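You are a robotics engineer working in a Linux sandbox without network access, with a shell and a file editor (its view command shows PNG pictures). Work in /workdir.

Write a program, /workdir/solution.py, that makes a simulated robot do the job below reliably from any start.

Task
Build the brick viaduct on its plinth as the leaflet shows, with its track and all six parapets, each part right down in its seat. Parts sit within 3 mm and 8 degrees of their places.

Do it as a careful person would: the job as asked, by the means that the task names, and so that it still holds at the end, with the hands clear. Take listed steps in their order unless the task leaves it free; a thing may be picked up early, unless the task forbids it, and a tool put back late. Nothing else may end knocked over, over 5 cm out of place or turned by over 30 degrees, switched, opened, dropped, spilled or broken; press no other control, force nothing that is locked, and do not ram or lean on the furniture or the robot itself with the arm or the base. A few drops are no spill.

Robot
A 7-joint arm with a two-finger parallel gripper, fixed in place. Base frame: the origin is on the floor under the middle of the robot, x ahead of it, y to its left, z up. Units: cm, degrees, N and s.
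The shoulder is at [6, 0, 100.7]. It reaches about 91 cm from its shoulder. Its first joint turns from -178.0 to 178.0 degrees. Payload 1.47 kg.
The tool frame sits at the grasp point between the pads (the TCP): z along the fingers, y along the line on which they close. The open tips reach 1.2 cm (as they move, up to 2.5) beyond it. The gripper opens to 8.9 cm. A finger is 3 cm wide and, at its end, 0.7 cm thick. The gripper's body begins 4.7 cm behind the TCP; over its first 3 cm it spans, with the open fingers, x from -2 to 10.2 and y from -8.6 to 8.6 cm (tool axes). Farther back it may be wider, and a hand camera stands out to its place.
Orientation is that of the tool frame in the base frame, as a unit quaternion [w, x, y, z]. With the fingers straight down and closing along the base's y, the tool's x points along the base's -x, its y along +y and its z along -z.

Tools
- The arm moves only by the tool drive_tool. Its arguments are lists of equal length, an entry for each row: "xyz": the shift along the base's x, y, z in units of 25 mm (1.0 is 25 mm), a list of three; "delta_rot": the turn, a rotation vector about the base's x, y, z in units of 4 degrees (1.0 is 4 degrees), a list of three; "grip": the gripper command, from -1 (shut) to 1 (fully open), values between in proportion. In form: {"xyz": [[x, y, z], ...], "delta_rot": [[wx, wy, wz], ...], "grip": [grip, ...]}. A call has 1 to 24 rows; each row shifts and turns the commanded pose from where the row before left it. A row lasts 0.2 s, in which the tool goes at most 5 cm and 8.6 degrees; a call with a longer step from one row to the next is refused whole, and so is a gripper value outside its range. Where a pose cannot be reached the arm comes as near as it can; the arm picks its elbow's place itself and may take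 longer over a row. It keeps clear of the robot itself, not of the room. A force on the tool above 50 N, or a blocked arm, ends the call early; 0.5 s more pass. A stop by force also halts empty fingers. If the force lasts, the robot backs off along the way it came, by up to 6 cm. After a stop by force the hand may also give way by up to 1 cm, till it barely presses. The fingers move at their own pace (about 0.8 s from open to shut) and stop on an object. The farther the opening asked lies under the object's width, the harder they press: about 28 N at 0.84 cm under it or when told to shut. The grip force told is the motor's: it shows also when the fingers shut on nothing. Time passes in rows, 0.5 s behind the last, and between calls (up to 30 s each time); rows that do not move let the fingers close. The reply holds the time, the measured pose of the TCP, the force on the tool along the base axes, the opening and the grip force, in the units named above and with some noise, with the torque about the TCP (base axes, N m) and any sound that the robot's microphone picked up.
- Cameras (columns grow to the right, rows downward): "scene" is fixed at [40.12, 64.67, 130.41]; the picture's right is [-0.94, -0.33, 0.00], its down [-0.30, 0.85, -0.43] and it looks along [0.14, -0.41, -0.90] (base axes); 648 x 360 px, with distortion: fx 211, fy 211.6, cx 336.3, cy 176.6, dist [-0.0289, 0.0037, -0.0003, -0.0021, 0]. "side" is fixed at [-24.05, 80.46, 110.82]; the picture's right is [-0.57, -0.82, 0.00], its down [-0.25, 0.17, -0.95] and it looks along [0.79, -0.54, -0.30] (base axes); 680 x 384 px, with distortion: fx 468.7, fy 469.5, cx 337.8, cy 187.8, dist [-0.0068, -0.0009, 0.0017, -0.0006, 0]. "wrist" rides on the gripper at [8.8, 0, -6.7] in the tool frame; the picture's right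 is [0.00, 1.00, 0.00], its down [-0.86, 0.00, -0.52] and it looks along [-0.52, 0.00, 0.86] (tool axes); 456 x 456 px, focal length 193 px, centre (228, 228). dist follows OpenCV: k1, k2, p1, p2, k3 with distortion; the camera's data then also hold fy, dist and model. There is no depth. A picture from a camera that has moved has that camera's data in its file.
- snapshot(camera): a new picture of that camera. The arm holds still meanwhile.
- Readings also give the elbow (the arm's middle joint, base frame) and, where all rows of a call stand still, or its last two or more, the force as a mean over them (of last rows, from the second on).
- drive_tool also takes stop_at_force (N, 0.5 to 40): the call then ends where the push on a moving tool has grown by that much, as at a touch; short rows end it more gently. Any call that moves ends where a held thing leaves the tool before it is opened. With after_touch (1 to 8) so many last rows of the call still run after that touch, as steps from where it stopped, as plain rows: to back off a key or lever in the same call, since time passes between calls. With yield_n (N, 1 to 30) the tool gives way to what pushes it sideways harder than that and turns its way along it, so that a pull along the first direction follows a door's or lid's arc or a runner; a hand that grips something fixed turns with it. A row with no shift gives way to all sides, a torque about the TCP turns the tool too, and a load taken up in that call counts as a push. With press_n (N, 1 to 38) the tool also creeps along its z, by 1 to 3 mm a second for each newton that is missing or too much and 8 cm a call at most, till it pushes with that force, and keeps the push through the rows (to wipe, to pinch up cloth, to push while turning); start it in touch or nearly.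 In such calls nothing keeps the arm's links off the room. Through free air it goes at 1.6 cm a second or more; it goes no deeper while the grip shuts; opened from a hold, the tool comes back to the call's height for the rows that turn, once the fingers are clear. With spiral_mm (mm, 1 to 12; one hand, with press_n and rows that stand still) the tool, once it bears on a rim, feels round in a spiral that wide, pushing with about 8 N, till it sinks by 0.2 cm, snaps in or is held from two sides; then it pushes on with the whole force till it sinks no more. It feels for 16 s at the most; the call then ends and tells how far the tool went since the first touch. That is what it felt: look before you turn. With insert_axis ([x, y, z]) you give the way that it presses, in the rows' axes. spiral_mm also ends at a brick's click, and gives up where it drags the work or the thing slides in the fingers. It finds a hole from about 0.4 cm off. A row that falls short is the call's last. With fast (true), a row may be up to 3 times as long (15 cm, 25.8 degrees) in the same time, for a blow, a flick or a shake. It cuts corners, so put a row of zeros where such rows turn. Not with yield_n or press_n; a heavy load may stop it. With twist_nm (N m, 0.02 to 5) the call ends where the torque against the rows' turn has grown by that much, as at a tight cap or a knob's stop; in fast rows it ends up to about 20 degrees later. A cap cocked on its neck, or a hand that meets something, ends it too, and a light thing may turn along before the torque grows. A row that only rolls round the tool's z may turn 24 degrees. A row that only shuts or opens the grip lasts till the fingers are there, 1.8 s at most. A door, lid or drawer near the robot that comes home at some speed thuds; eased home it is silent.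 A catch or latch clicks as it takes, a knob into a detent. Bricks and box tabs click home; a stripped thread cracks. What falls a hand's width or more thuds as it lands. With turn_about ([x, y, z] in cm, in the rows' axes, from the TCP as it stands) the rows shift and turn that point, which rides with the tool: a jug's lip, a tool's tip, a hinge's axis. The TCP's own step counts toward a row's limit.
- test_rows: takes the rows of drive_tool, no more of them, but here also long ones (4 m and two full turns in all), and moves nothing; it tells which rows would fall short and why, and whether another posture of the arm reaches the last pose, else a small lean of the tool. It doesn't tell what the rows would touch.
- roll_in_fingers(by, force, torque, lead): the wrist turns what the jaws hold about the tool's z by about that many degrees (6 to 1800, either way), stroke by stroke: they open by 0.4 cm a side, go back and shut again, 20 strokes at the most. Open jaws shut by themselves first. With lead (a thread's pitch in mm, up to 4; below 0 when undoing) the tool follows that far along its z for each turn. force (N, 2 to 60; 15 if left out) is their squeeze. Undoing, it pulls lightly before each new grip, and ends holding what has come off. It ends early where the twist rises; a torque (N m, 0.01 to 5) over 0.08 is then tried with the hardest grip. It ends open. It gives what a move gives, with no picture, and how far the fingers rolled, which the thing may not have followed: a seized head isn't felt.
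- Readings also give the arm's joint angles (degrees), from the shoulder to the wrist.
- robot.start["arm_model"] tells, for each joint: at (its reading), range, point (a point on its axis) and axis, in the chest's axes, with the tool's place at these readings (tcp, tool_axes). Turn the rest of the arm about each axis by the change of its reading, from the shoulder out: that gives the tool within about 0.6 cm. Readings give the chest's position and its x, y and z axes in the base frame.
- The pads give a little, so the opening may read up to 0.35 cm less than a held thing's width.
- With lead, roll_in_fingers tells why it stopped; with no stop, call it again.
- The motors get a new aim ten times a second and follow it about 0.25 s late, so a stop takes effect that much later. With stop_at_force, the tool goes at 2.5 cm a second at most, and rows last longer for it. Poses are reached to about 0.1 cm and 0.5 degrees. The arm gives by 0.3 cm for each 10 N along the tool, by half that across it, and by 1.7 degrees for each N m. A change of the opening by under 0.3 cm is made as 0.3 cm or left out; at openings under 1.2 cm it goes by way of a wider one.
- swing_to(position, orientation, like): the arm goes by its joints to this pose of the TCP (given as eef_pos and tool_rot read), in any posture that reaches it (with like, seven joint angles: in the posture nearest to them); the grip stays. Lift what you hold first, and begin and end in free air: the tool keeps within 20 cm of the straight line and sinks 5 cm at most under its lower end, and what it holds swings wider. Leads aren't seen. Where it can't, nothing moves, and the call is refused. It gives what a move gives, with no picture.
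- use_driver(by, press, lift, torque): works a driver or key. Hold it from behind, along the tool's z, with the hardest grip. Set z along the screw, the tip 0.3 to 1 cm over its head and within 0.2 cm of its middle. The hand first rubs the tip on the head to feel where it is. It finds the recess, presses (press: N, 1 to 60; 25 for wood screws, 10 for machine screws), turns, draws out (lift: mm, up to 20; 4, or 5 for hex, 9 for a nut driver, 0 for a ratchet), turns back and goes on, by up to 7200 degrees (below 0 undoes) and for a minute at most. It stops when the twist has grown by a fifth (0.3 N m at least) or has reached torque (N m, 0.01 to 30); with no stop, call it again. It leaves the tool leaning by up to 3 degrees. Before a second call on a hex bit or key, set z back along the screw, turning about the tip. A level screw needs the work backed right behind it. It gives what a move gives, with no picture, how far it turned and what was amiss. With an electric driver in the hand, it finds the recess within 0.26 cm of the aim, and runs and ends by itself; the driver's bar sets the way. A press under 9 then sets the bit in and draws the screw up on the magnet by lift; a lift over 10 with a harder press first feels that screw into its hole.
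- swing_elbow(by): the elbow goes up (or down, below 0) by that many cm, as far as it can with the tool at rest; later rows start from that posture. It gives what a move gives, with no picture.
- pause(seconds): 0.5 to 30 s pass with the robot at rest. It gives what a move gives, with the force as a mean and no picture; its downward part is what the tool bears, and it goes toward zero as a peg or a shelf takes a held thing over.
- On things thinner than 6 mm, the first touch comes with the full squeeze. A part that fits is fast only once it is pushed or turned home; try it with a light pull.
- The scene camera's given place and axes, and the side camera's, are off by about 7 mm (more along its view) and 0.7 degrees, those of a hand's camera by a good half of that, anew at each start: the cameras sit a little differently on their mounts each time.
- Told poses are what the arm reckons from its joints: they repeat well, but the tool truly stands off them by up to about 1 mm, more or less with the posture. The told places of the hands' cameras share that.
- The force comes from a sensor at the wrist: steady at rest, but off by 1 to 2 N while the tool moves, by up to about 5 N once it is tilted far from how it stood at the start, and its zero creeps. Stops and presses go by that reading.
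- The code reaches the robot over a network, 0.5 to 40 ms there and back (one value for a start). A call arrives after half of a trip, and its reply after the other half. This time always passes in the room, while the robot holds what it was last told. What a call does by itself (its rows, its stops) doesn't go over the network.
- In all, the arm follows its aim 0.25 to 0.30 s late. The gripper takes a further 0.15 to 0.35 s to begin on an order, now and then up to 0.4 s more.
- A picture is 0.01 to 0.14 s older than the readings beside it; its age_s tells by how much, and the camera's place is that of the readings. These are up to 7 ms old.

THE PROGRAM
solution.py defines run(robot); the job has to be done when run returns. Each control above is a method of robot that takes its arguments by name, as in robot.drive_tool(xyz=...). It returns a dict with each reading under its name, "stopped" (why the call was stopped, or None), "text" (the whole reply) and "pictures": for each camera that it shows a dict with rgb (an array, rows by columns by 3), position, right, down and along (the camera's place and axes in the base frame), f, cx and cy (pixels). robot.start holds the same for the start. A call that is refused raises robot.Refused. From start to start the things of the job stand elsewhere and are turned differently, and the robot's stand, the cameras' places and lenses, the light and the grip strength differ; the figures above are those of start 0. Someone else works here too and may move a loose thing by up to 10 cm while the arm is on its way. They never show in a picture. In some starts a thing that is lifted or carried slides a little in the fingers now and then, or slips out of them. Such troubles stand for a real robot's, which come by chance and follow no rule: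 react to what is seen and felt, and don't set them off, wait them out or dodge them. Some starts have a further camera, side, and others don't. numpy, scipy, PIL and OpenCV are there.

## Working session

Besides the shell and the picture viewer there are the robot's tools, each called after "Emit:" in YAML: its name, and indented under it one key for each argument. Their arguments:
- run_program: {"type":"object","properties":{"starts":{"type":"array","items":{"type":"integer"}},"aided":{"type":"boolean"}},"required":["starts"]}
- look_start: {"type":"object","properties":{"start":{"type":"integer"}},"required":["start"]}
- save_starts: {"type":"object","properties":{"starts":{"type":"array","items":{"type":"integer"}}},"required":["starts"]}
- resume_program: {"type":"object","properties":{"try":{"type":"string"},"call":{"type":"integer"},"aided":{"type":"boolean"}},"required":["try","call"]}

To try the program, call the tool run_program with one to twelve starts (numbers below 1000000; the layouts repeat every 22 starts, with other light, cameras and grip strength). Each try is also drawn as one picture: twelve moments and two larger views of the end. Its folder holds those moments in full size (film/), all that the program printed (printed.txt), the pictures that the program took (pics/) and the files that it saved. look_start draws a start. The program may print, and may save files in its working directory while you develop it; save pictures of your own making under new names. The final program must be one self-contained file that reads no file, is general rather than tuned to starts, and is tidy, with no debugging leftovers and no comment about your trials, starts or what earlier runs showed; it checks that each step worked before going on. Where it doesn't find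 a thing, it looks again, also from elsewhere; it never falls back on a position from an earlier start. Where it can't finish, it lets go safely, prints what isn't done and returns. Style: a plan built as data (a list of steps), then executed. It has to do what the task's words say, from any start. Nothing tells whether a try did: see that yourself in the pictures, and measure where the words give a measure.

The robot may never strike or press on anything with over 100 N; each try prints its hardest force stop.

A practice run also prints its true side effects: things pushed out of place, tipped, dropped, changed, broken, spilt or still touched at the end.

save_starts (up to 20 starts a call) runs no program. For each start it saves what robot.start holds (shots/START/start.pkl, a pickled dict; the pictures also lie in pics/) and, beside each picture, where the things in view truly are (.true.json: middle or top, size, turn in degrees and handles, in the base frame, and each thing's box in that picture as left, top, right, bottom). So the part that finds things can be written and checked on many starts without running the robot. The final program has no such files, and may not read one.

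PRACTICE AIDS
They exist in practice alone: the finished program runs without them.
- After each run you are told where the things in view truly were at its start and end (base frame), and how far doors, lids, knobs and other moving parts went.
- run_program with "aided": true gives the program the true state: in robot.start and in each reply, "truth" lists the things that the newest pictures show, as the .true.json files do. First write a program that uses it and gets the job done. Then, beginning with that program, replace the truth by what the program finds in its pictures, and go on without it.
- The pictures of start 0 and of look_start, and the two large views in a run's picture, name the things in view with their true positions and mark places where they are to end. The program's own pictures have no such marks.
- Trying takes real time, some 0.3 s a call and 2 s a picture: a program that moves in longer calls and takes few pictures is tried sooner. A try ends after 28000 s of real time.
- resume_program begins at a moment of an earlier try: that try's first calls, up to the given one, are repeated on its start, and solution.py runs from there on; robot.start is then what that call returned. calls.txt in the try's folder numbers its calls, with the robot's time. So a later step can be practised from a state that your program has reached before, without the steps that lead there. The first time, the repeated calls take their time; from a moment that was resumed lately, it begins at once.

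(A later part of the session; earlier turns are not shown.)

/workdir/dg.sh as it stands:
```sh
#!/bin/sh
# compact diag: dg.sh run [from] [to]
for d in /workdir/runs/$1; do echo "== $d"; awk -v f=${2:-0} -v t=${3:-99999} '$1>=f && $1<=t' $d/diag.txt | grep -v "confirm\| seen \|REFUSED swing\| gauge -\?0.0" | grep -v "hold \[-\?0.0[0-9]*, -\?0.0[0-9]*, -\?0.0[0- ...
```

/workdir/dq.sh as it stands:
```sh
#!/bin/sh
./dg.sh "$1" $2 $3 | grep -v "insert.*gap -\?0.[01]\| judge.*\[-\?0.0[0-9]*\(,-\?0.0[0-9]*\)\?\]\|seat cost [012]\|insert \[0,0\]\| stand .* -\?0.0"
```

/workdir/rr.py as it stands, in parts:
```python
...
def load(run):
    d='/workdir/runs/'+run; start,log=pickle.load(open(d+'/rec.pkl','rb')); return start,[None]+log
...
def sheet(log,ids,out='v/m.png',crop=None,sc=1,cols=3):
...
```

Emit:
run_program:
  starts: [0,5,6,8,9,14,17,122]
  aided: true

```text
start 0: the program ran to its end; ended at 1156 s after 717 calls; force stops 1, the hardest at 50 N; side effects: none; picture: runs/026_start0/film.png
truly, at the start (base frame, cm): viaduct abutment middle [33.4, 64.2, 81.6], turned 90.0 degrees; viaduct pier middle [33.5, 51.1, 80.6], turned 60.0 degrees; viaduct track middle [42.4, 26.9, 76.3], turned -45.0 degrees; viaduct abutment middle [40.8, 48.3, 81.6], turned 165.0 degrees; viaduct pier middle [45.8, 53.6, 80.6], turned -92.0 degrees; viaduct track middle [54.4, 14.8, 76.3], turned -45.0 degrees; viaduct arch middle [84.1, 12.9, 77.6], turned 141.0 degrees; deck slab middle [19.3, 53.0, 75.7], turned 26.0 degrees; parapet wall middle [65.5, 1.7, 76.4], turned -45.0 degrees; parapet wall middle [79.4, 19.2, 76.0], turned -153.0 degrees; viaduct arch middle [88.8, -0.1, 77.0], turned -167.0 degrees; deck slab middle [26.0, 43.9, 75.8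], turned -98.0 degrees; parapet wall middle [68.3, 4.5, 76.4], turned -45.0 degrees; parapet wall middle [82.1, -9.0, 74.8], turned -130.0 degrees; viaduct arch middle [80.3, 8.1, 77.6], turned -45.0 degrees; deck slab middle [33.9, 37.5, 75.8], turned 45.0 degrees
truly, at the end (base frame, cm): viaduct abutment middle [69.7, 21.6, 83.0], turned 135.0 degrees; viaduct pier middle [62.6, 28.7, 82.0], turned 135.0 degrees; viaduct track middle [64.1, 27.1, 88.5], turned -45.0 degrees; viaduct abutment middle [49.1, 42.1, 83.0], turned -45.0 degrees; viaduct pier middle [56.2, 35.1, 82.0], turned -45.0 degrees; viaduct track middle [54.6, 36.7, 88.5], turned -45.0 degrees; viaduct arch middle [59.3, 31.9, 85.2], turned 135.0 degrees; deck slab middle [65.7, 25.5, 87.8], turned -45.0 degrees; parapet wall middle [60.9, 33.5, 88.8], turned -45.0 degrees; parapet wall middle [64.1, 23.8, 88.8], turned 135.0 degrees; viaduct arch middle [65.7, 25.5, 85.2], turned 135.0 degrees; deck slab middle [59.3, 31.9, 87.8], turned -45.0 degrees; parapet wall middle [54.7, 39.9, 88.8], turned -45.0 degrees; parapet wall middle [57.7, 30.3, 88.8], turned -45.0 degrees; viaduct arch middle [53.1, 38.3, 85.2], turned -45.0 degrees; deck slab middle [53.0, 38.3, 87.8], turned -45.0 degrees
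a parapet has left the fingers
the fingers met something on the way to a parapet
the fingers met something on the way to a parapet
the viaduct is built
calls 717 sim 1156 real 1109 cpu 98

start 5: the program ran to its end; ended at 928 s after 586 calls; force stops 0; side effects: none; picture: runs/026_start5/film.png
truly, at the start (base frame, cm): viaduct abutment middle [36.2, 33.9, 81.6], turned -76.0 degrees; viaduct pier middle [29.4, 43.8, 80.6], turned -60.0 degrees; viaduct track middle [38.9, 16.3, 76.3], turned -45.0 degrees; viaduct abutment middle [38.9, 47.4, 81.6], turned -45.0 degrees; viaduct pier middle [35.1, 52.7, 80.6], turned -131.0 degrees; viaduct track middle [50.9, 4.2, 76.3], turned -45.0 degrees; viaduct arch middle [78.5, 7.8, 77.6], turned -45.0 degrees; deck slab middle [15.8, 37.7, 75.8], turned -150.0 degrees; parapet wall middle [61.9, -8.9, 76.4], turned -45.0 degrees; parapet wall middle [70.3, -17.3, 76.4], turned -45.0 degrees; viaduct arch middle [83.6, -17.1, 76.4], turned -119.0 degrees; deck slab middle [24.4, 32.9, 75.8], turned 45.0 degrees; parapet wall middle [64.8, -6.1, 76.4], turned -45.0 degrees; parapet wall middle [85.6, -6.8, 76.0], turned -80.0 degrees; viaduct arch middle [76.7, -2.5, 77.6], turned -45.0 degrees; deck slab middle [30.4, 26.9, 75.8], turned 45.0 degrees
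truly, at the end (base frame, cm): viaduct abutment middle [66.2, 11.0, 83.0], turned 135.0 degrees; viaduct pier middle [52.7, 24.4, 82.0], turned -45.0 degrees; viaduct track middle [60.7, 16.3, 88.5], turned -45.0 degrees; viaduct abutment middle [45.7, 31.5, 83.0], turned -45.0 degrees; viaduct pier middle [59.1, 18.0, 82.0], turned -45.0 degrees; viaduct track middle [51.1, 26.0, 88.5], turned -46.0 degrees; viaduct arch middle [55.9, 21.2, 85.2], turned -45.0 degrees; deck slab middle [55.8, 21.2, 87.8], turned 135.0 degrees; parapet wall middle [57.5, 22.8, 88.8], turned -45.0 degrees; parapet wall middle [51.2, 29.2, 88.8], turned -45.0 degrees; viaduct arch middle [62.3, 14.8, 85.2], turned -45.0 degrees; deck slab middle [49.6, 27.6, 87.8], turned 134.0 degrees; parapet wall middle [63.8, 16.4, 88.8], turned -45.0 degrees; parapet wall middle [60.6, 13.2, 88.8], turned -45.0 degrees; viaduct arch middle [49.5, 27.6, 85.2], turned -45.0 degrees; deck slab middle [62.2, 14.8, 87.8], turned 135.0 degrees
the viaduct is built
calls 586 sim 928 real 924 cpu 81

start 6: the program ran to its end; ended at 1038 s after 661 calls; force stops 0; side effects: none; picture: runs/026_start6/film.png
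truly, at the start (base frame, cm): viaduct abutment middle [16.9, 52.4, 81.6], turned 138.0 degrees; viaduct pier middle [16.7, 68.2, 80.6], turned -12.0 degrees; viaduct track middle [28.3, 33.9, 76.3], turned -45.0 degrees; viaduct abutment middle [28.1, 62.4, 81.6], turned 31.0 degrees; viaduct pier middle [27.4, 51.5, 80.6], turned 104.0 degrees; viaduct track middle [40.3, 21.9, 76.3], turned -45.0 degrees; viaduct arch middle [67.9, 25.5, 77.6], turned -45.0 degrees; deck slab middle [6.3, 60.2, 75.8], turned 22.0 degrees; parapet wall middle [51.3, 8.8, 76.4], turned -45.0 degrees; parapet wall middle [59.7, 0.4, 76.4], turned -45.0 degrees; viaduct arch middle [79.8, 12.8, 77.6], turned 41.0 degrees; deck slab middle [9.3, 46.9, 75.8], turned 39.0 degrees; parapet wall middle [68.9, 10.1, 76.0], turned -142.0 degrees; parapet wall middle [66.3, 2.0, 76.0], turned -46.0 degrees; viaduct arch middle [61.6, 12.7, 77.6], turned -144.0 degrees; deck slab middle [19.8, 44.5, 75.8], turned 45.0 degrees
truly, at the end (base frame, cm): viaduct abutment middle [55.5, 28.7, 83.0], turned 135.0 degrees; viaduct pier middle [42.1, 42.1, 82.0], turned -45.0 degrees; viaduct track middle [40.5, 43.8, 88.5], turned -45.0 degrees; viaduct abutment middle [35.1, 49.1, 83.0], turned -45.0 degrees; viaduct pier middle [48.5, 35.7, 82.0], turned 135.0 degrees; viaduct track middle [50.0, 34.2, 88.5], turned -45.0 degrees; viaduct arch middle [39.0, 45.3, 85.2], turned -45.0 degrees; deck slab middle [45.3, 38.9, 87.8], turned -45.0 degrees; parapet wall middle [43.7, 37.3, 88.8], turned -45.0 degrees; parapet wall middle [40.6, 46.9, 88.8], turned -45.0 degrees; viaduct arch middle [51.7, 32.5, 85.2], turned -45.0 degrees; deck slab middle [39.0, 45.3, 87.8], turned -45.0 degrees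; parapet wall middle [53.3, 34.2, 88.8], turned 135.0 degrees; parapet wall middle [37.4, 43.7, 88.8], turned -45.0 degrees; viaduct arch middle [45.4, 38.9, 85.2], turned 135.0 degrees; deck slab middle [51.7, 32.5, 87.8], turned 135.0 degrees
a pier has left the fingers
a parapet has left the fingers
the fingers missed a parapet
the viaduct is built
calls 661 sim 1038 real 993 cpu 86

start 8: the program ran to its end; ended at 1113 s after 707 calls; force stops 0; side effects: none; picture: runs/026_start8/film.png
truly, at the start (base frame, cm): viaduct abutment middle [44.5, 6.1, 81.6], turned -96.0 degrees; viaduct pier middle [47.9, 15.3, 80.6], turned -89.0 degrees; viaduct track middle [34.0, -11.0, 76.3], turned -90.0 degrees; viaduct abutment middle [55.5, 12.3, 81.6], turned -15.0 degrees; viaduct pier middle [54.2, 4.5, 80.6], turned 120.0 degrees; viaduct track middle [34.0, -28.0, 76.3], turned -90.0 degrees; viaduct arch middle [56.0, -45.0, 77.6], turned -90.0 degrees; deck slab middle [33.7, 23.4, 75.8], turned 60.0 degrees; parapet wall middle [32.5, -45.1, 76.4], turned -90.0 degrees; parapet wall middle [32.9, -66.2, 74.8], turned -141.0 degrees; viaduct arch middle [50.5, -59.0, 77.6], turned -48.0 degrees; deck slab middle [31.4, 12.4, 75.8], turned 160.0 degrees; parapet wall middle [36.5, -45.1, 76.4], turned -90.0 degrees; parapet wall middle [44.0, -65.9, 74.8], turned -167.0 degrees; viaduct arch middle [47.6, -49.3, 77.6], turned -19.0 degrees; deck slab middle [35.5, 2.5, 75.8], turned 0.0 degrees
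truly, at the end (base frame, cm): viaduct abutment middle [49.5, -5.0, 83.0], turned -90.0 degrees; viaduct pier middle [49.5, -15.0, 82.0], turned -90.0 degrees; viaduct track middle [49.6, -26.2, 88.5], turned -90.0 degrees; viaduct abutment middle [49.5, -34.0, 83.0], turned 90.0 degrees; viaduct pier middle [49.5, -24.0, 82.0], turned 90.0 degrees; viaduct track middle [49.5, -12.7, 88.5], turned -90.0 degrees; viaduct arch middle [49.5, -10.6, 85.2], turned -90.0 degrees; deck slab middle [49.6, -19.6, 87.8], turned 90.0 degrees; parapet wall middle [51.9, -19.6, 88.8], turned -90.0 degrees; parapet wall middle [47.2, -10.6, 88.8], turned -90.0 degrees; viaduct arch middle [49.5, -28.6, 85.2], turned -90.0 degrees; deck slab middle [49.6, -28.6, 87.8], turned 90.0 degrees; parapet wall middle [51.9, -28.6, 88.8], turned -90.0 degrees; parapet wall middle [47.3, -28.6, 88.8], turned 90.0 degrees; viaduct arch middle [49.5, -19.6, 85.2], turned -90.0 degrees; deck slab middle [49.5, -10.6, 87.8], turned -90.0 degrees
a arch has left the fingers
a track has left the fingers
the track can be neither grasped nor pushed
the fingers missed a track
the track can be neither grasped nor pushed
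a parapet has left the fingers
calls 707 sim 1113 real 1050 cpu 91

start 9: the program ran to its end; ended at 1416 s after 913 calls; force stops 0; side effects: none; picture: runs/026_start9/film.png
truly, at the start (base frame, cm): viaduct abutment middle [29.7, 56.6, 81.6], turned -45.0 degrees; viaduct pier middle [16.6, 52.7, 79.4], turned -24.0 degrees; viaduct track middle [35.4, 19.8, 76.3], turned -45.0 degrees; viaduct abutment middle [32.8, 38.8, 81.6], turned 41.0 degrees; viaduct pier middle [41.3, 46.7, 80.6], turned 40.0 degrees; viaduct track middle [47.4, 7.8, 76.3], turned -45.0 degrees; viaduct arch middle [68.5, 7.8, 77.6], turned 55.0 degrees; deck slab middle [10.2, 39.3, 75.8], turned 56.0 degrees; parapet wall middle [58.4, -5.4, 76.4], turned -45.0 degrees; parapet wall middle [81.7, -9.9, 74.8], turned 63.0 degrees; viaduct arch middle [87.3, -1.5, 77.0], turned -4.0 degrees; deck slab middle [28.4, 45.3, 75.8], turned 51.0 degrees; parapet wall middle [61.2, -2.5, 76.4], turned -45.0 degrees; parapet wall middle [69.6, -10.9, 76.4], turned -45.0 degrees; viaduct arch middle [73.2, 1.1, 77.6], turned -45.0 degrees; deck slab middle [26.9, 30.4, 75.8], turned 45.0 degrees
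truly, at the end (base frame, cm): viaduct abutment middle [42.1, 35.0, 83.0], turned -45.0 degrees; viaduct pier middle [49.2, 27.9, 82.0], turned -45.0 degrees; viaduct track middle [57.1, 20.0, 88.5], turned -45.0 degrees; viaduct abutment middle [62.6, 14.5, 83.0], turned 134.0 degrees; viaduct pier middle [55.6, 21.6, 82.0], turned -45.0 degrees; viaduct track middle [47.6, 29.6, 88.5], turned -45.0 degrees; viaduct arch middle [58.7, 18.4, 85.2], turned -45.0 degrees; deck slab middle [52.4, 24.8, 87.8], turned 135.0 degrees; parapet wall middle [54.0, 26.4, 88.8], turned -45.0 degrees; parapet wall middle [57.1, 16.8, 88.8], turned -45.0 degrees; viaduct arch middle [52.4, 24.8, 85.2], turned -45.0 degrees; deck slab middle [46.0, 31.2, 87.8], turned 135.0 degrees; parapet wall middle [47.6, 32.8, 88.8], turned -45.0 degrees; parapet wall middle [60.3, 20.0, 88.8], turned -45.0 degrees; viaduct arch middle [46.0, 31.2, 85.2], turned -45.0 degrees; deck slab middle [58.7, 18.4, 87.8], turned 135.0 degrees
a pier has left the fingers
a arch has left the fingers
a arch has left the fingers
a arch has left the fingers
a deck has left the fingers
a parapet has left the fingers
calls 913 sim 1416 real 1257 cpu 99

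start 14: the program ran to its end; ended at 901 s after 577 calls; force stops 0; side effects: none; picture: runs/026_start14/film.png
truly, at the start (base frame, cm): viaduct abutment middle [61.0, 39.0, 81.6], turned -90.0 degrees; viaduct pier middle [35.0, 37.3, 80.6], turned 92.0 degrees; viaduct track middle [39.0, 9.0, 76.3], turned -90.0 degrees; viaduct abutment middle [58.6, 32.8, 81.6], turned 2.0 degrees; viaduct pier middle [56.1, 23.5, 80.6], turned -41.0 degrees; viaduct track middle [39.0, -8.0, 76.3], turned -90.0 degrees; viaduct arch middle [61.0, -25.0, 77.6], turned -90.0 degrees; deck slab middle [43.5, 40.5, 75.8], turned 84.0 degrees; parapet wall middle [37.5, -25.1, 76.4], turned -90.0 degrees; parapet wall middle [37.5, -36.9, 76.4], turned -90.0 degrees; viaduct arch middle [61.0, -36.5, 77.6], turned -90.0 degrees; deck slab middle [40.5, 31.0, 75.8], turned 0.0 degrees; parapet wall middle [41.5, -25.1, 76.4], turned -90.0 degrees; parapet wall middle [41.5, -36.9, 76.4], turned -90.0 degrees; viaduct arch middle [52.8, -26.0, 77.6], turned 130.0 degrees; deck slab middle [40.5, 22.5, 75.8], turned 0.0 degrees
truly, at the end (base frame, cm): viaduct abutment middle [54.5, 15.0, 83.0], turned -90.0 degrees; viaduct pier middle [54.5, 5.0, 82.0], turned 90.0 degrees; viaduct track middle [54.6, 7.2, 88.5], turned -90.0 degrees; viaduct abutment middle [54.5, -14.0, 83.0], turned 90.0 degrees; viaduct pier middle [54.5, -3.9, 82.0], turned -90.0 degrees; viaduct track middle [54.5, -6.3, 88.5], turned -89.0 degrees; viaduct arch middle [54.5, 0.5, 85.2], turned -90.0 degrees; deck slab middle [54.5, 0.5, 87.8], turned 90.0 degrees; parapet wall middle [56.9, -8.4, 88.8], turned -89.0 degrees; parapet wall middle [56.8, 0.5, 88.8],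 turned -90.0 degrees; viaduct arch middle [54.6, 9.6, 85.2], turned -90.0 degrees; deck slab middle [54.5, -8.5, 87.8], turned -89.0 degrees; parapet wall middle [52.2, 0.5, 88.8], turned -90.0 degrees; parapet wall middle [52.3, 9.5, 88.8], turned -90.0 degrees; viaduct arch middle [54.5, -8.5, 85.2], turned 91.0 degrees; deck slab middle [54.6, 9.5, 87.8], turned -90.0 degrees
a deck is not where it was
the viaduct is built
calls 577 sim 901 real 861 cpu 71

start 17: the program ran to its end; ended at 1045 s after 681 calls; force stops 0; side effects: none; picture: runs/026_start17/film.png
truly, at the start (base frame, cm): viaduct abutment middle [25.0, 62.3, 81.6], turned -143.0 degrees; viaduct pier middle [23.6, 54.3, 80.6], turned 37.0 degrees; viaduct track middle [31.8, 23.3, 76.3], turned -45.0 degrees; viaduct abutment middle [31.5, 45.8, 81.6], turned -97.0 degrees; viaduct pier middle [19.1, 50.6, 80.6], turned -29.0 degrees; viaduct track middle [43.8, 11.3, 76.3], turned -45.0 degrees; viaduct arch middle [71.4, 14.8, 77.6], turned -45.0 degrees; deck slab middle [6.7, 43.9, 75.8], turned -33.0 degrees; parapet wall middle [71.9, -0.5, 76.2], turned 48.0 degrees; parapet wall middle [63.2, -10.2, 76.4], turned -45.0 degrees; viaduct arch middle [86.3, 3.9, 77.0], turned -51.0 degrees; deck slab middle [14.3, 36.1, 75.8], turned -147.0 degrees; parapet wall middle [57.7, 1.0, 76.4], turned -45.0 degrees; parapet wall middle [66.0, -7.4, 76.4], turned -45.0 degrees; viaduct arch middle [78.9, -4.9, 77.0], turned 159.0 degrees; deck slab middle [23.3, 33.9, 75.8], turned 45.0 degrees
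truly, at the end (base frame, cm): viaduct abutment middle [59.0, 18.0, 83.0], turned 135.0 degrees; viaduct pier middle [45.6, 31.5, 82.0], turned -45.0 degrees; viaduct track middle [53.6, 23.5, 88.5], turned -45.0 degrees; viaduct abutment middle [38.5, 38.5, 83.0], turned -45.0 degrees; viaduct pier middle [52.0, 25.1, 82.0], turned -45.0 degrees; viaduct track middle [44.0, 33.1, 88.5], turned -45.0 degrees; viaduct arch middle [42.5, 34.6, 85.2], turned -45.0 degrees; deck slab middle [48.8, 28.3, 87.8], turned -45.0 degrees; parapet wall middle [47.1, 26.7, 88.8], turned 135.0 degrees; parapet wall middle [44.1, 36.2, 88.8], turned -45.0 degrees; viaduct arch middle [55.2, 21.9, 85.2], turned 135.0 degrees; deck slab middle [42.5, 34.6, 87.8], turned 135.0 degrees; parapet wall middle [50.4, 29.9, 88.8], turned -45.0 degrees; parapet wall middle [56.8, 23.6, 88.8], turned -45.0 degrees; viaduct arch middle [48.8, 28.3, 85.2], turned 135.0 degrees; deck slab middle [55.2, 22.0, 87.8], turned 135.0 degrees
the viaduct is built
calls 681 sim 1045 real 1061 cpu 77

start 122: the program ran to its end; ended at 1089 s after 671 calls; force stops 0; side effects: none; picture: runs/026_start122/film.png
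truly, at the start (base frame, cm): viaduct abutment middle [39.0, 37.9, 81.6], turned -54.0 degrees; viaduct pier middle [32.5, 44.7, 80.6], turned -137.0 degrees; viaduct track middle [38.9, 16.3, 76.3], turned -45.0 degrees; viaduct abutment middle [38.9, 47.4, 81.6], turned -45.0 degrees; viaduct pier middle [45.5, 43.2, 80.6], turned -140.0 degrees; viaduct track middle [50.9, 4.2, 76.3], turned -45.0 degrees; viaduct arch middle [78.5, 7.8, 77.6], turned -45.0 degrees; deck slab middle [28.8, 50.7, 75.8], turned -139.0 degrees; parapet wall middle [61.9, -8.9, 76.4], turned -45.0 degrees; parapet wall middle [70.3, -17.3, 76.4], turned -45.0 degrees; viaduct arch middle [84.2, -2.2, 77.6], turned 130.0 degrees; deck slab middle [24.4, 32.9, 75.8], turned 45.0 degrees; parapet wall middle [64.8, -6.1, 76.4], turned -45.0 degrees; parapet wall middle [84.0, -14.5, 74.3], turned 64.0 degrees; viaduct arch middle [71.5, 3.2, 77.6], turned 106.0 degrees; deck slab middle [30.4, 26.9, 75.8], turned 45.0 degrees
truly, at the end (base frame, cm): viaduct abutment middle [66.1, 11.0, 83.0], turned 135.0 degrees; viaduct pier middle [59.1, 18.0, 82.0], turned 135.0 degrees; viaduct track middle [60.7, 16.4, 88.5], turned -45.0 degrees; viaduct abutment middle [45.7, 31.5, 83.0], turned -45.0 degrees; viaduct pier middle [52.7, 24.4, 82.0], turned 135.0 degrees; viaduct track middle [51.1, 26.0, 88.5], turned -45.0 degrees; viaduct arch middle [55.9, 21.3, 85.2], turned -45.0 degrees; deck slab middle [55.9, 21.2, 87.8], turned 135.0 degrees; parapet wall middle [57.5, 22.9, 88.8], turned -45.0 degrees; parapet wall middle [64.0, 16.5, 88.8], turned -45.0 degrees; viaduct arch middle [62.3, 14.8, 85.2], turned 135.0 degrees; deck slab middle [49.5, 27.6, 87.8], turned -45.0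 degrees; parapet wall middle [51.2, 29.2, 88.8], turned -45.0 degrees; parapet wall middle [60.7, 13.2, 88.8], turned 135.0 degrees; viaduct arch middle [49.5, 27.6, 85.2], turned 135.0 degrees; deck slab middle [62.3, 14.8, 87.8], turned -45.0 degrees
a arch is not where it was
the fingers missed a parapet
the fingers missed a parapet
the viaduct is built
calls 671 sim 1089 real 1031 cpu 89
```

```bash
cd /workdir; for s in 0 8; do ./dq.sh 026_start$s; done
```

```text
== /workdir/runs/026_start0
 53 118 hold [0.11,0.03,0.06] [0.0,0.1,-0.1] [0.97,0.62,0.82,0.88,0.69] e[-0.04,0.0,-0.02] t0
 78 157 hold [-0.13,0.02,0.52] [0.1,-1.2,-0.0] [0.8,0.65,0.84,0.89,0.72] e[0.01,0.01,-0.02] t1
 129 231 hold [-0.07,0.02,0.57] [0.0,-0.1,0.0] [0.86,0.36,0.61,0.72,1.06,0.9] e[0.05,-0.0,-0.04] t0
 165 288 P arc(30.8,4.07,2.40 y6 t0) seat cost 3.0 w4.0 o5.8 t32>32 sq1
 200 346 P arc(43.3,-1.84,1.74 y58 t9) arc(-33.00,5.50,2.40 y60 t0) cost 3.4 w4.0 o5.8 t35>44 sq1
 210 362 hold [-0.14,0.01,-0.01] [0.1,0.0,-0.1] [1.18,0.34,1.07,0.92,0.87] e[-0.08,0.07,-0.06] t9
 314 530 P dec(-44.8,-12.98,-0.34 y85 t13) drag [-5.2,3.0] t0
 320 543 STOP stopped in row 5: the force on the tool passed its limit at 50 N (the readings are from after the stop); the co
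 330 561 P dec(-46.3,-12.18,-0.60 y87 t0) drag [-4.3,1.2] t0
 441 732 hold [-0.06,0.01,0.35] [0.0,-0.4,0.2] [0.82,0.64,0.8,0.85,0.83] e[0.04,0.07,-0.15] t0
 516 852 STOP stopped in row 4: the held thing left the tool; the commanded pose is now the measured one
 516 852 !! a parapet has left the fingers
 529 875 P par(27.8,-7.02,0.85 y174 t0) seat cost 3.5 w0.6 o2.4 t0>0 sq1
 556 917 P par(44.8,-12.87,-0.35 y94 t0) seat cost 4.9 w0.6 o1.8 t20>20 sq1
 582 956 P par(23.1,5.16,0.84 y72 t0) par(-33.00,-12.00,0.85 y-120 t0) cost 3.4 w1.2 o3.0 t20>20 sq0
 589 966 !! the fingers met something on the way to a parapet
 607 990 P par(23.1,5.16,0.84 y72 t0) par(-33.00,-12.00,0.85 y-90 t0) cost 4.4 w1.2 o3.0 t20>20 sq0
 615 1007 !! the fingers met something on the way to a parapet
 627 1025 P par(23.1,5.15,0.69 y72 t0) par(-33.00,-12.00,0.85 y90 t0) cost 6.2 w1.3 o3.1 t15>15 sq0
 639 1044 hold [-0.26,0.1,0.2] [0.8,-4.6,-1.0] [1.06,0.88,0.95,0.82,1.07,1.13,0.91] e[-0.05,-0.16,-0.41] t0
 647 1060 stand par(-32.9,-11.99,0.68 y-30 t0) -0.17
 678 1107 insert [0,1] gap 0.4 seat [0.05,0.05]
 683 1113 insert [0,2] gap 0.4 seat [0.02,0.04]
 717 1156 !! the viaduct is built
== /workdir/runs/026_start8
 176 298 STOP stopped in row 5: the held thing left the tool; the commanded pose is now the measured one
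 176 298 !! a arch has left the fingers
 281 459 P dec(-31.9,-18.09,0.60 y70 t0) seat cost 3.2 w5.6 o7.4 t20>20 sq1
 319 518 STOP the held thing left the tool; the commanded pose is now the measured one
 319 518 !! a track has left the fingers
 329 533 P tra(-4.3,0.16,13.22 y1 t174) None
 329 533 !! the track can be neither grasped nor pushed
 338 553 P tra(-4.3,0.12,13.49 y1 t7) tra(-33.00,0.50,0.57 y-59 t7) cost 10.1 w2.8 o4.6 t0>0 sq0
 345 563 !! the fingers missed a track
 356 581 P tra(-4.3,0.09,13.22 y-0 t173) None
 356 581 !! the track can be neither grasped nor pushed
 365 595 P tra(-4.3,0.06,13.49 y-0 t7) drag [9.5,9.5] t0
 426 699 P tra(-8.4,-15.50,1.10 y0 t0) seat cost 5.1 w2.5 o4.3 t20>20 sq1
 574 919 P par(35.6,9.22,0.85 y174 t0) seat cost 3.4 w0.6 o2.4 t20>20 sq1
 584 935 STOP the held thing left the tool; the commanded pose is now the measured one
 584 935 !! a parapet has left the fingers
 630 1004 P par(46.4,-5.46,-0.35 y103 t0) par(-36.00,5.50,0.85 y-90 t0) cost 3.4 w0.8 o2.6 t15>15 sq0
 640 1020 hold [-0.13,-0.02,0.26] [-1.2,-1.6,0.7] [0.98,0.88,0.9,0.81,1.06,1.04,0.79] e[0.01,0.23,-0.17] t11
 648 1034 stand par(-36.0,5.56,0.70 y-60 t0) -0.15
 707 1113 !! the viaduct is built
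```

```bash
cd /workdir; for s in 5 6 9 14 17 122; do ./dq.sh 026_start$s; done; cat rr.py
```

```text
== /workdir/runs/026_start5
 190 333 P arc(46.6,-7.49,1.20 y106 t0) arc(-33.00,5.50,2.40 y90 t0) cost 4.2 w4.3 o6.1 t25>25 sq0
 202 350 hold [-0.05,-0.09,0.02] [0.2,1.0,2.5] [0.87,0.76,0.79,0.77,1.13,0.5,0.79] e[0.02,0.01,0.07] t0
 513 820 P par(40.7,1.21,0.85 y145 t0) par(-33.00,0.50,0.85 y90 t0) cost 5.7 w1.1 o2.9 t25>25 sq0
 524 838 hold [-0.12,-0.17,0.23] [12.1,0.4,-1.4] [0.87,0.78,0.71,0.59,1.12,1.12,0.9] e[0.25,-0.02,-0.15] t10
 532 853 stand par(-33.0,0.50,0.72 y120 t0) -0.14
 586 928 !! the viaduct is built
== /workdir/runs/026_start6
 55 115 hold [-0.04,0.0,1.59] [-0.1,0.3,0.1] [0.73,0.47,0.63,0.8,0.86,0.7] e[-0.0,0.02,-0.18] t0
 102 184 STOP stopped in row 6: the held thing left the tool; the commanded pose is now the measured one
 102 184 !! a pier has left the fingers
 299 478 hold [0.04,-0.01,0.57] [0.1,-0.4,0.0] [0.79,0.88,1.0,1.04,0.79] e[0.05,-0.06,-0.01] t0
 315 498 sight [-0.02,0.08,0.0] 0.45 e[-0.05,0.12,0.02] t0
 380 591 !! a parapet has left the fingers
 497 775 P par(25.5,-16.98,1.15 y0 t0) seat cost 3.3 w0.6 o2.4 t0>0 sq1
 534 828 P par(45.3,-4.25,-0.91 y81 t90) par(-33.00,-7.00,4.39 y30 t90) cost 13.8 w1.9 o2.6 t32>59 sq0
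 543 845 !! the fingers missed a parapet
 544 846 STOP stopped in row 3: the held thing left the tool; the commanded pose is now the measured one
 554 864 P par(46.4,-4.55,-0.91 y81 t90) par(-33.00,-7.00,4.39 y30 t90) cost 9.1 w1.7 o3.5 t20>70 sq1
 588 925 P par(-32.9,-7.05,4.39 y-123 t90) par(-33.00,-14.50,4.39 y132 t90) cost 11.3 w0.6 o2.4 t0>0 sq1
 614 967 P par(-33.0,-14.38,4.39 y74 t90) seat cost 6.4 w0.6 o2.4 t58>32 sq1
 626 991 hold [0.1,0.01,0.01] [0.0,-0.0,-0.1] [0.86,0.61,0.68,0.64,0.63,0.8] 
 661 1038 !! the viaduct is built
== /workdir/runs/026_start9
 106 209 hold [-0.03,-0.0,0.48] [-0.0,0.1,0.0] [0.87,0.33,0.38,0.64,0.99,0.85] e[-0.04,0.05,-0.1] t0
 127 237 STOP stopped in row 6: the held thing left the tool; the commanded pose is now the measured one
 127 237 !! a pier has left the fingers
 150 272 hold [-0.01,-0.01,0.36] [0.0,0.2,-0.0] [0.81,0.58,0.98,1.03,0.89] e[-0.06,0.04,-0.02] t0
 174 305 hold [-0.05,-0.01,0.2] [-0.0,-0.1,0.1] [0.76,0.85,0.7,0.59,0.69] e[0.01,-0.02,0.2] t0
 196 339 STOP the held thing left the tool; the commanded pose is now the measured one
 196 339 !! a arch has left the fingers
 234 390 P arc(43.3,6.11,1.80 y41 t9) seat cost 3.7 w4.0 o5.8 t23>32 sq1
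 243 403 STOP stopped in row 4: the held thing left the tool; the commanded pose is now the measured one
 243 403 !! a arch has left the fingers
 244 404 STOP stopped in row 2: the held thing left the tool; the commanded pose is now the measured one
 253 416 P arc(43.0,5.93,1.75 y42 t9) seat cost 6.1 w4.0 o5.8 t23>32 sq1
 292 483 P arc(23.0,1.28,2.00 y96 t90) arc(36.00,0.50,4.14 y150 t90) cost 4.8 w1.5 o3.3 t32>58 sq1
 306 512 hold [-0.16,0.01,0.19] [-0.1,-0.2,-0.4] [0.96,0.73,0.76,0.99,0.75] e[-0.04,0.11,-0.38] t95
 309 518 stand arc(36.0,0.55,3.88 y-173 t90) -0.26
 321 532 P arc(36.0,0.26,4.14 y-146 t90) arc(30.00,3.00,2.40 y90 t0) cost 4.2 w4.0 o5.8 t32>58 sq1
 360 590 STOP stopped in row 6: the held thing left the tool; the commanded pose is now the measured one
 360 590 !! a arch has left the fingers
 404 661 STOP the held thing left the tool; the commanded pose is now the measured one
 404 661 !! a deck has left the fingers
 521 826 P tra(-8.4,-15.47,1.10 y-0 t0) seat cost 3.0 w2.5 o4.3 t0>0 sq1
 561 889 STOP stopped in row 6: the held thing left the tool; the commanded pose is now the measured one
 561 889 !! a parapet has left the fingers
 633 996 STOP stopped in row 5: the held thing left the tool; the commanded pose is now the measured one
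 633 996 !! a parapet has left the fingers
 709 1108 P par(25.6,-5.71,0.29 y-2 t90) par(-33.00,-2.00,4.39 y120 t90) cost 8.3 w1.7 o2.9 t20>70 sq1
 722 1128 STOP the held thing left the tool; the commanded pose is now the measured one
 722 1128 !! a parapet has left the fingers
 733 1141 P par(14.7,0.48,13.92 y-1 t88) par(-33.00,-2.00,4.39 y60 t90) cost 9.2 w1.7 o3.5 t20>70 sq1
 739 1153 gauge -0.19
 748 1166 hold [-0.23,0.01,-0.02] [-0.1,0.2,-0.5] [0.78,0.73,0.68,0.5,0.51] 
 751 1171 stand par(-32.9,-1.95,4.26 y-33 t90) -0.14
 813 1268 P par(-32.9,-1.95,4.39 y-142 t90) seat cost 6.4 w0.6 o2.4 t58>32 sq1
 841 1313 P par(45.2,-3.69,-0.35 y108 t0) par(-33.00,-2.00,0.85 y-60 t0) cost 4.0 w0.8 o2.0 t15>15 sq0
 851 1328 hold [-0.37,-0.02,0.48] [-0.1,-3.3,0.1] [1.08,0.98,0.91,0.81,1.14,1.14,0.94] e[0.07,0.36,-0.38] t13
 859 1342 stand par(-33.0,-2.00,0.59 y-60 t0) -0.26
 913 1416 !! the viaduct is built
== /workdir/runs/026_start14
 131 234 hold [-0.11,-0.0,0.01] [-0.1,0.2,0.0] [1.05,0.38,0.61,0.72,0.76,0.8] e[0.09,-0.05,0.05] t0
 270 439 sight [0.03,-0.03,0.01] 0.31 e[-2.44,-0.1,0.02] t0
 270 439 !! a deck is not where it was
 304 489 P tra(-8.4,-15.46,1.10 y-0 t0) seat cost 3.1 w2.5 o4.3 t0>0 sq1
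 334 534 P tra(8.4,-15.43,1.10 y0 t0) seat cost 3.2 w2.5 o4.3 t0>0 sq1
 503 784 P par(45.9,-1.56,-0.28 y38 t93) par(-33.00,-9.50,4.39 y-30 t90) cost 8.3 w1.7 o3.5 t24>58 sq1
 532 833 P par(-32.9,-9.44,4.39 y170 t90) seat cost 6.8 w0.6 o2.4 t58>32 sq1
 577 901 !! the viaduct is built
== /workdir/runs/026_start17
 111 206 insert [0,1] gap 1.74 seat [-0.02,-0.01]
 115 209 insert [0,2] gap 1.77 seat [-0.03,0.01]
 119 212 insert [0,3] gap 1.82 seat [-0.02,0.0]
 124 215 insert [0,4] gap 1.76 seat [-0.03,-0.0]
 126 216 hold [0.02,0.01,0.62] [-0.1,0.9,-0.0] [0.8,0.3,0.61,0.67,0.9,0.76] e[-0.01,-0.05,0.33] t1
 129 220 insert [0,5] gap 0.44 seat [-0.02,-0.0]
 152 252 hold [-0.1,-0.0,0.55] [-0.1,-2.0,0.0] [0.85,0.65,0.93,0.83,0.85] e[-0.03,0.01,-0.08] t2
 178 287 hold [-0.1,0.0,0.03] [-0.0,-0.3,0.0] [0.95,0.85,0.67,0.6,0.66] e[-0.03,-0.07,0.48] t0
 186 302 insert [0,1] gap 0.81 seat [-0.03,0.0]
 191 310 insert [0,2] gap 0.8 seat [-0.02,0.0]
 196 318 insert [0,3] gap 0.83 seat [-0.02,0.01]
 201 326 insert [0,4] gap 0.79 seat [0.0,0.0]
 206 334 insert [0,5] gap 0.79 seat [0.0,0.03]
 211 343 insert [0,6] gap 0.84 seat [-0.0,0.0]
 215 347 insert [0,7] gap 5.5 seat [-0.01,-0.0]
 219 350 insert [0,8] gap 5.49 seat [-0.01,-0.0]
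 225 358 insert [0,9] gap 0.8 seat [-0.01,0.01]
 280 437 P arc(43.7,9.32,1.76 y174 t9) arc(-36.00,0.50,2.40 y-90 t0) cost 3.9 w4.0 o5.8 t37>46 sq1
 297 471 hold [-0.19,0.0,0.15] [0.0,-3.5,-0.1] [0.91,0.98,1.03,1.07,0.83] e[0.03,0.02,-0.05] t4
 372 592 hold [0.06,-0.01,0.36] [0.0,2.8,-0.0] [0.85,0.38,0.9,0.95,0.79,0.76] e[-0.0,-0.05,-0.02] t3
 437 686 P tra(-8.5,-15.47,1.10 y-0 t0) seat cost 3.1 w2.5 o4.3 t0>0 sq1
 594 932 hold [0.11,-0.01,0.02] [0.0,-0.2,-0.0] [0.89,0.8,0.84,0.74,0.78] e[0.15,-0.06,0.14] t0
 602 941 insert [0,1] gap 0.62 seat [-0.02,0.07]
 607 946 insert [0,2] gap 0.6 seat [-0.03,0.08]
 613 953 insert [0,3] gap 0.21 seat [-0.01,0.09]
 681 1045 !! the viaduct is built
== /workdir/runs/026_start122
 197 349 sight [0.02,0.0,-0.0] 0.03 
 197 349 !! a arch is not where it was
 300 499 insert [0,1] gap 0.52 seat [-0.0,0.09]
 305 504 insert [0,2] gap 0.49 seat [0.01,0.09]
 309 507 insert [0,3] gap 1.91 seat [0.01,0.09]
 530 848 P par(45.0,-5.35,-0.91 y109 t90) par(-33.00,0.50,4.39 y-150 t90) cost 16.1 w2.2 o3.4 t32>62 sq0
 540 864 !! the fingers missed a parapet
 554 884 P par(44.9,-5.39,-0.91 y96 t90) drag [3.5,-13.0] t24
 571 923 P par(48.5,-16.97,-0.91 y96 t90) par(-33.00,0.50,4.39 y-150 t90) cost 13.0 w1.9 o3.7 t32>59 sq0
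 579 938 !! the fingers missed a parapet
 590 954 P par(47.7,-17.01,-0.92 y88 t90) par(-33.00,0.50,4.39 y-150 t90) cost 9.7 w1.7 o3.5 t44>46 sq1
 595 963 sight [0.03,-0.01,-0.01] 0.49 e[-0.02,-0.02,-0.03] t89
 603 973 hold [-0.02,-0.04,0.08] [0.0,1.2,0.0] [0.8,0.49,0.81,0.78,0.58] e[-0.01,-0.0,-0.05] t89
 625 1015 P par(-32.9,0.35,4.39 y-11 t90) seat cost 6.4 w0.6 o2.4 t58>32 sq1
 671 1089 !! the viaduct is built
"""read a recorded run: python rr.py run a b   prints calls; import for load()"""
import sys,pickle,glob,numpy as np,cv2
def load(run):
    d='/workdir/runs/'+run; start,log=pickle.load(open(d+'/rec.pkl','rb')); return start,[None]+log
def pic(o):
    p=dict(o['pictures']['wrist']); p['rgb']=cv2.imdecode(p['rgb'],1); return p
def show(log,a,b):
    for i in range(a,b+1):
        n,k,o=log[i]
        if isinstance(o,str): print(i,n,'REFUSED',o[:80]); continue
        if n=='snapshot': print(i,n); continue
        s=''
        if n=='drive_tool': s='d%s n%d g%.2f %s'%(np.round(np.sum(k['xyz'],0)*2.5,2).tolist(),len(k['xyz']),(k['grip'][0]+1)/2*8.89,k.get('stop_at_force',''))
        print(i,n[:5],s,'t%.0f'%o['t'],o['eef_pos'],'w',o['width'],o['grip_force'],'F',o['wrist_force'],(o['stopped'] or '')[:30],o.get('sound',''))
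def sheet(log,ids,out='v/m.png',crop=None,sc=1,cols=3):
    ims=[]
    for i in ids:
        while log[i][0]!='snapshot': i+=1
        im=pic(log[i][2])['rgb'][...,::-1]
        if crop: im=im[crop[1]:crop[3],crop[0]:crop[2]]
        im=cv2.resize(np.ascontiguousarray(im),None,fx=sc,fy=sc,interpolation=cv2.INTER_CUBIC); cv2.putText(im,str(i),(5,18),0,0.6,(0,255,255),2); ims.append(im)
    while len(ims)%cols: ims.append(0*ims[0])
    cv2.imwrite(out,np.vstack([np.hstack(ims[i:i+cols]) for i in range(0,len(ims),cols)]))
if __name__=='__main__':
    start,log=load(sys.argv[1])
    for r in sys.argv[2:]: show(log,*map(int,r.split('-'))); print()
```

```bash
cd /workdir; python rr.py 026_start0 314-345 | cut -c1-260
```

```text
314 snapshot
315 drive d[0.0, 0.0, 0.0] n1 g0.00  t534 [20.47, 55.92, 86.04] w 0.0 20.7 F [0.3, -0.4, 0.0]  
316 swing  t535 [18.4, 54.31, 80.94] w 0.0 20.2 F [-0.2, -0.2, -0.4]  
317 drive d[0.0, 0.0, -1.77] n6 g0.00 2.5 t537 [18.4, 54.32, 79.14] w 0.0 20.4 F [0.0, -0.4, 0.0]  
318 drive d[0.0, 0.0, -2.0] n17 g0.00 2.5 t541 [18.38, 54.4, 77.77] w 0.0 20.8 F [0.1, 0.1, 1.0] stopped in row 15: the force o 
319 drive d[0.0, 0.0, -0.2] n1 g0.00  t541 [18.39, 54.44, 77.72] w 0.0 20.0 F [-0.1, -0.7, 2.8]  
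320 drive d[-1.56, 5.79, 0.0] n12 g0.00 15 t543 [17.99, 55.87, 77.37] w 0.0 7.6 F [0.0, -1.1, 3.3] stopped in row 5: the force on 
321 drive d[0.0, 0.0, 5.0] n2 g0.00  t544 [18.0, 55.89, 82.36] w 0.0 22.2 F [0.0, -0.4, 0.1]  
322 drive d[0.0, 0.0, 0.0] n1 g8.89  t546 [18.0, 55.89, 82.35] w 8.88 0.1 F [0.1, -0.4, -0.1]  
323 swing  t549 [15.52, 56.6, 85.85] w 8.88 0.0 F [0.2, -0.1, -0.3]  
324 snapshot
325 swing  t552 [16.02, 54.16, 85.94] w 8.88 0.0 F [0.2, -0.2, -0.3]  
326 snapshot
327 swing  t558 [20.51, 54.96, 85.88] w 8.88 0.0 F [0.1, -0.3, -0.1]  
328 snapshot
329 swing  t561 [20.07, 57.41, 85.88] w 8.88 0.0 F [0.1, -0.6, -0.1]  
330 snapshot
331 drive d[0.0, 0.0, 0.0] n1 g0.00  t565 [20.08, 57.39, 85.9] w 0.0 22.9 F [0.3, -0.4, -0.2]  
332 swing  t566 [17.95, 55.95, 80.66] w 0.0 22.3 F [0.4, -0.4, -0.1]  
333 drive d[0.0, 0.0, -2.0] n7 g0.00 2.5 t568 [17.97, 55.91, 78.64] w 0.0 22.9 F [0.2, -0.3, -0.1]  
334 drive d[0.0, 0.0, -2.0] n17 g0.00 2.5 t572 [17.98, 55.98, 77.37] w 0.0 21.6 F [0.3, 0.0, 0.3] stopped in row 14: the force o 
335 drive d[0.0, 0.0, -0.2] n1 g0.00  t572 [17.98, 56.02, 77.36] w 0.0 22.4 F [0.0, -1.3, 2.9]  
336 drive d[-2.26, 3.89, 0.0] n9 g0.00 15 t575 [15.94, 59.85, 77.37] w 0.0 22.5 F [1.3, -2.3, 7.1]  
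337 drive d[0.0, 0.0, 5.0] n2 g0.00  t576 [15.72, 59.72, 81.86] w 0.0 22.7 F [0.2, -0.5, -0.4]  
338 drive d[0.0, 0.0, 0.0] n1 g8.89  t578 [15.76, 59.74, 81.9] w 8.88 0.1 F [0.2, -0.3, -0.3]  
339 swing  t580 [13.22, 60.47, 85.67] w 8.88 0.0 F [0.3, -0.4, -0.3]  
340 snapshot
341 swing  t583 [13.75, 57.99, 85.69] w 8.88 0.1 F [0.3, -0.3, -0.2]  
342 snapshot
343 swing  t589 [18.19, 58.88, 85.66] w 8.88 0.0 F [0.2, -0.4, -0.3]  
344 snapshot
345 swing  t592 [17.75, 61.25, 85.66] w 8.88 0.1 F [0.4, -0.3, -0.2]  
```

```bash
cd /workdir; python - <<'E'
import rr
s,log=rr.load('026_start0')
print(log[320][2]['text'][:1200])
rr.sheet(log,[308,310,312,314,324,326],sc=1)
E
./dg.sh 026_start0 300 350; grep -n "confirm" runs/026_start0/diag.txt | awk '$2>=305 && $2<=346' | cut -c1-150
```

```text
t: 542.9
eef_pos: [17.99, 55.87, 77.37]
tool_rot: [0.003, 0.941, 0.338, -0.001]
wrist_force: [0.0, -1.1, 3.3]
ft_torque: [0.02, -0.02, 0.0]
width: 0.0
grip_force: 7.6
joint angles: [78.5, 34.1, -0.7, 103.2, 0.4, 43.0, 38.2]
elbow: [10.19, 20.31, 122.02]
joints allow a turn about the tool's z of: [170.0, -250.0]
chest position: [-0.01, -0.02, 100.7]
chest axes: [[1.0, 0.0, 0.0], [0.0, 1.0, 0.0], [0.0, 0.0, 1.0]]
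stops so far: 1, the hardest at 50 N
stopped in row 5: the force on the tool passed its limit at 50 N (the readings are from after the stop); the commanded pose is now the measured one
== /workdir/runs/026_start0
 304 509 judge dec(-9.0,0.08,12.55 y0 t0) 0 [-0.03] e[0.02,0.01,-0.03] t0
 314 530 P dec(-44.8,-12.98,-0.34 y85 t13) drag [-5.2,3.0] t0
 320 543 STOP stopped in row 5: the force on the tool passed its limit at 50 N (the readings are from after the stop); the co
 330 561 P dec(-46.3,-12.18,-0.60 y87 t0) drag [-4.3,1.2] t0
 346 592 P dec(-50.5,-10.84,-0.60 y87 t0) seat cost 1.8 w5.6 o7.4 t0>0 sq1
111: 314  530    confirm dec(-44.89,-12.98,-0.34 y85 t13) [0.82, 0.8, 179.14] e[0.05,-0.03,-0.03] t14
125: 330  561    confirm dec(-46.32,-12.18,-0.60 y87 t0) [0.86, 0.7, 181.23] e[-0.04,-0.0,0.01] t0
138: 346  592    confirm dec(-50.53,-10.84,-0.60 y87 t0) [0.86, 0.71, 180.93] e[-0.08,-0.01,0.01] t0
```

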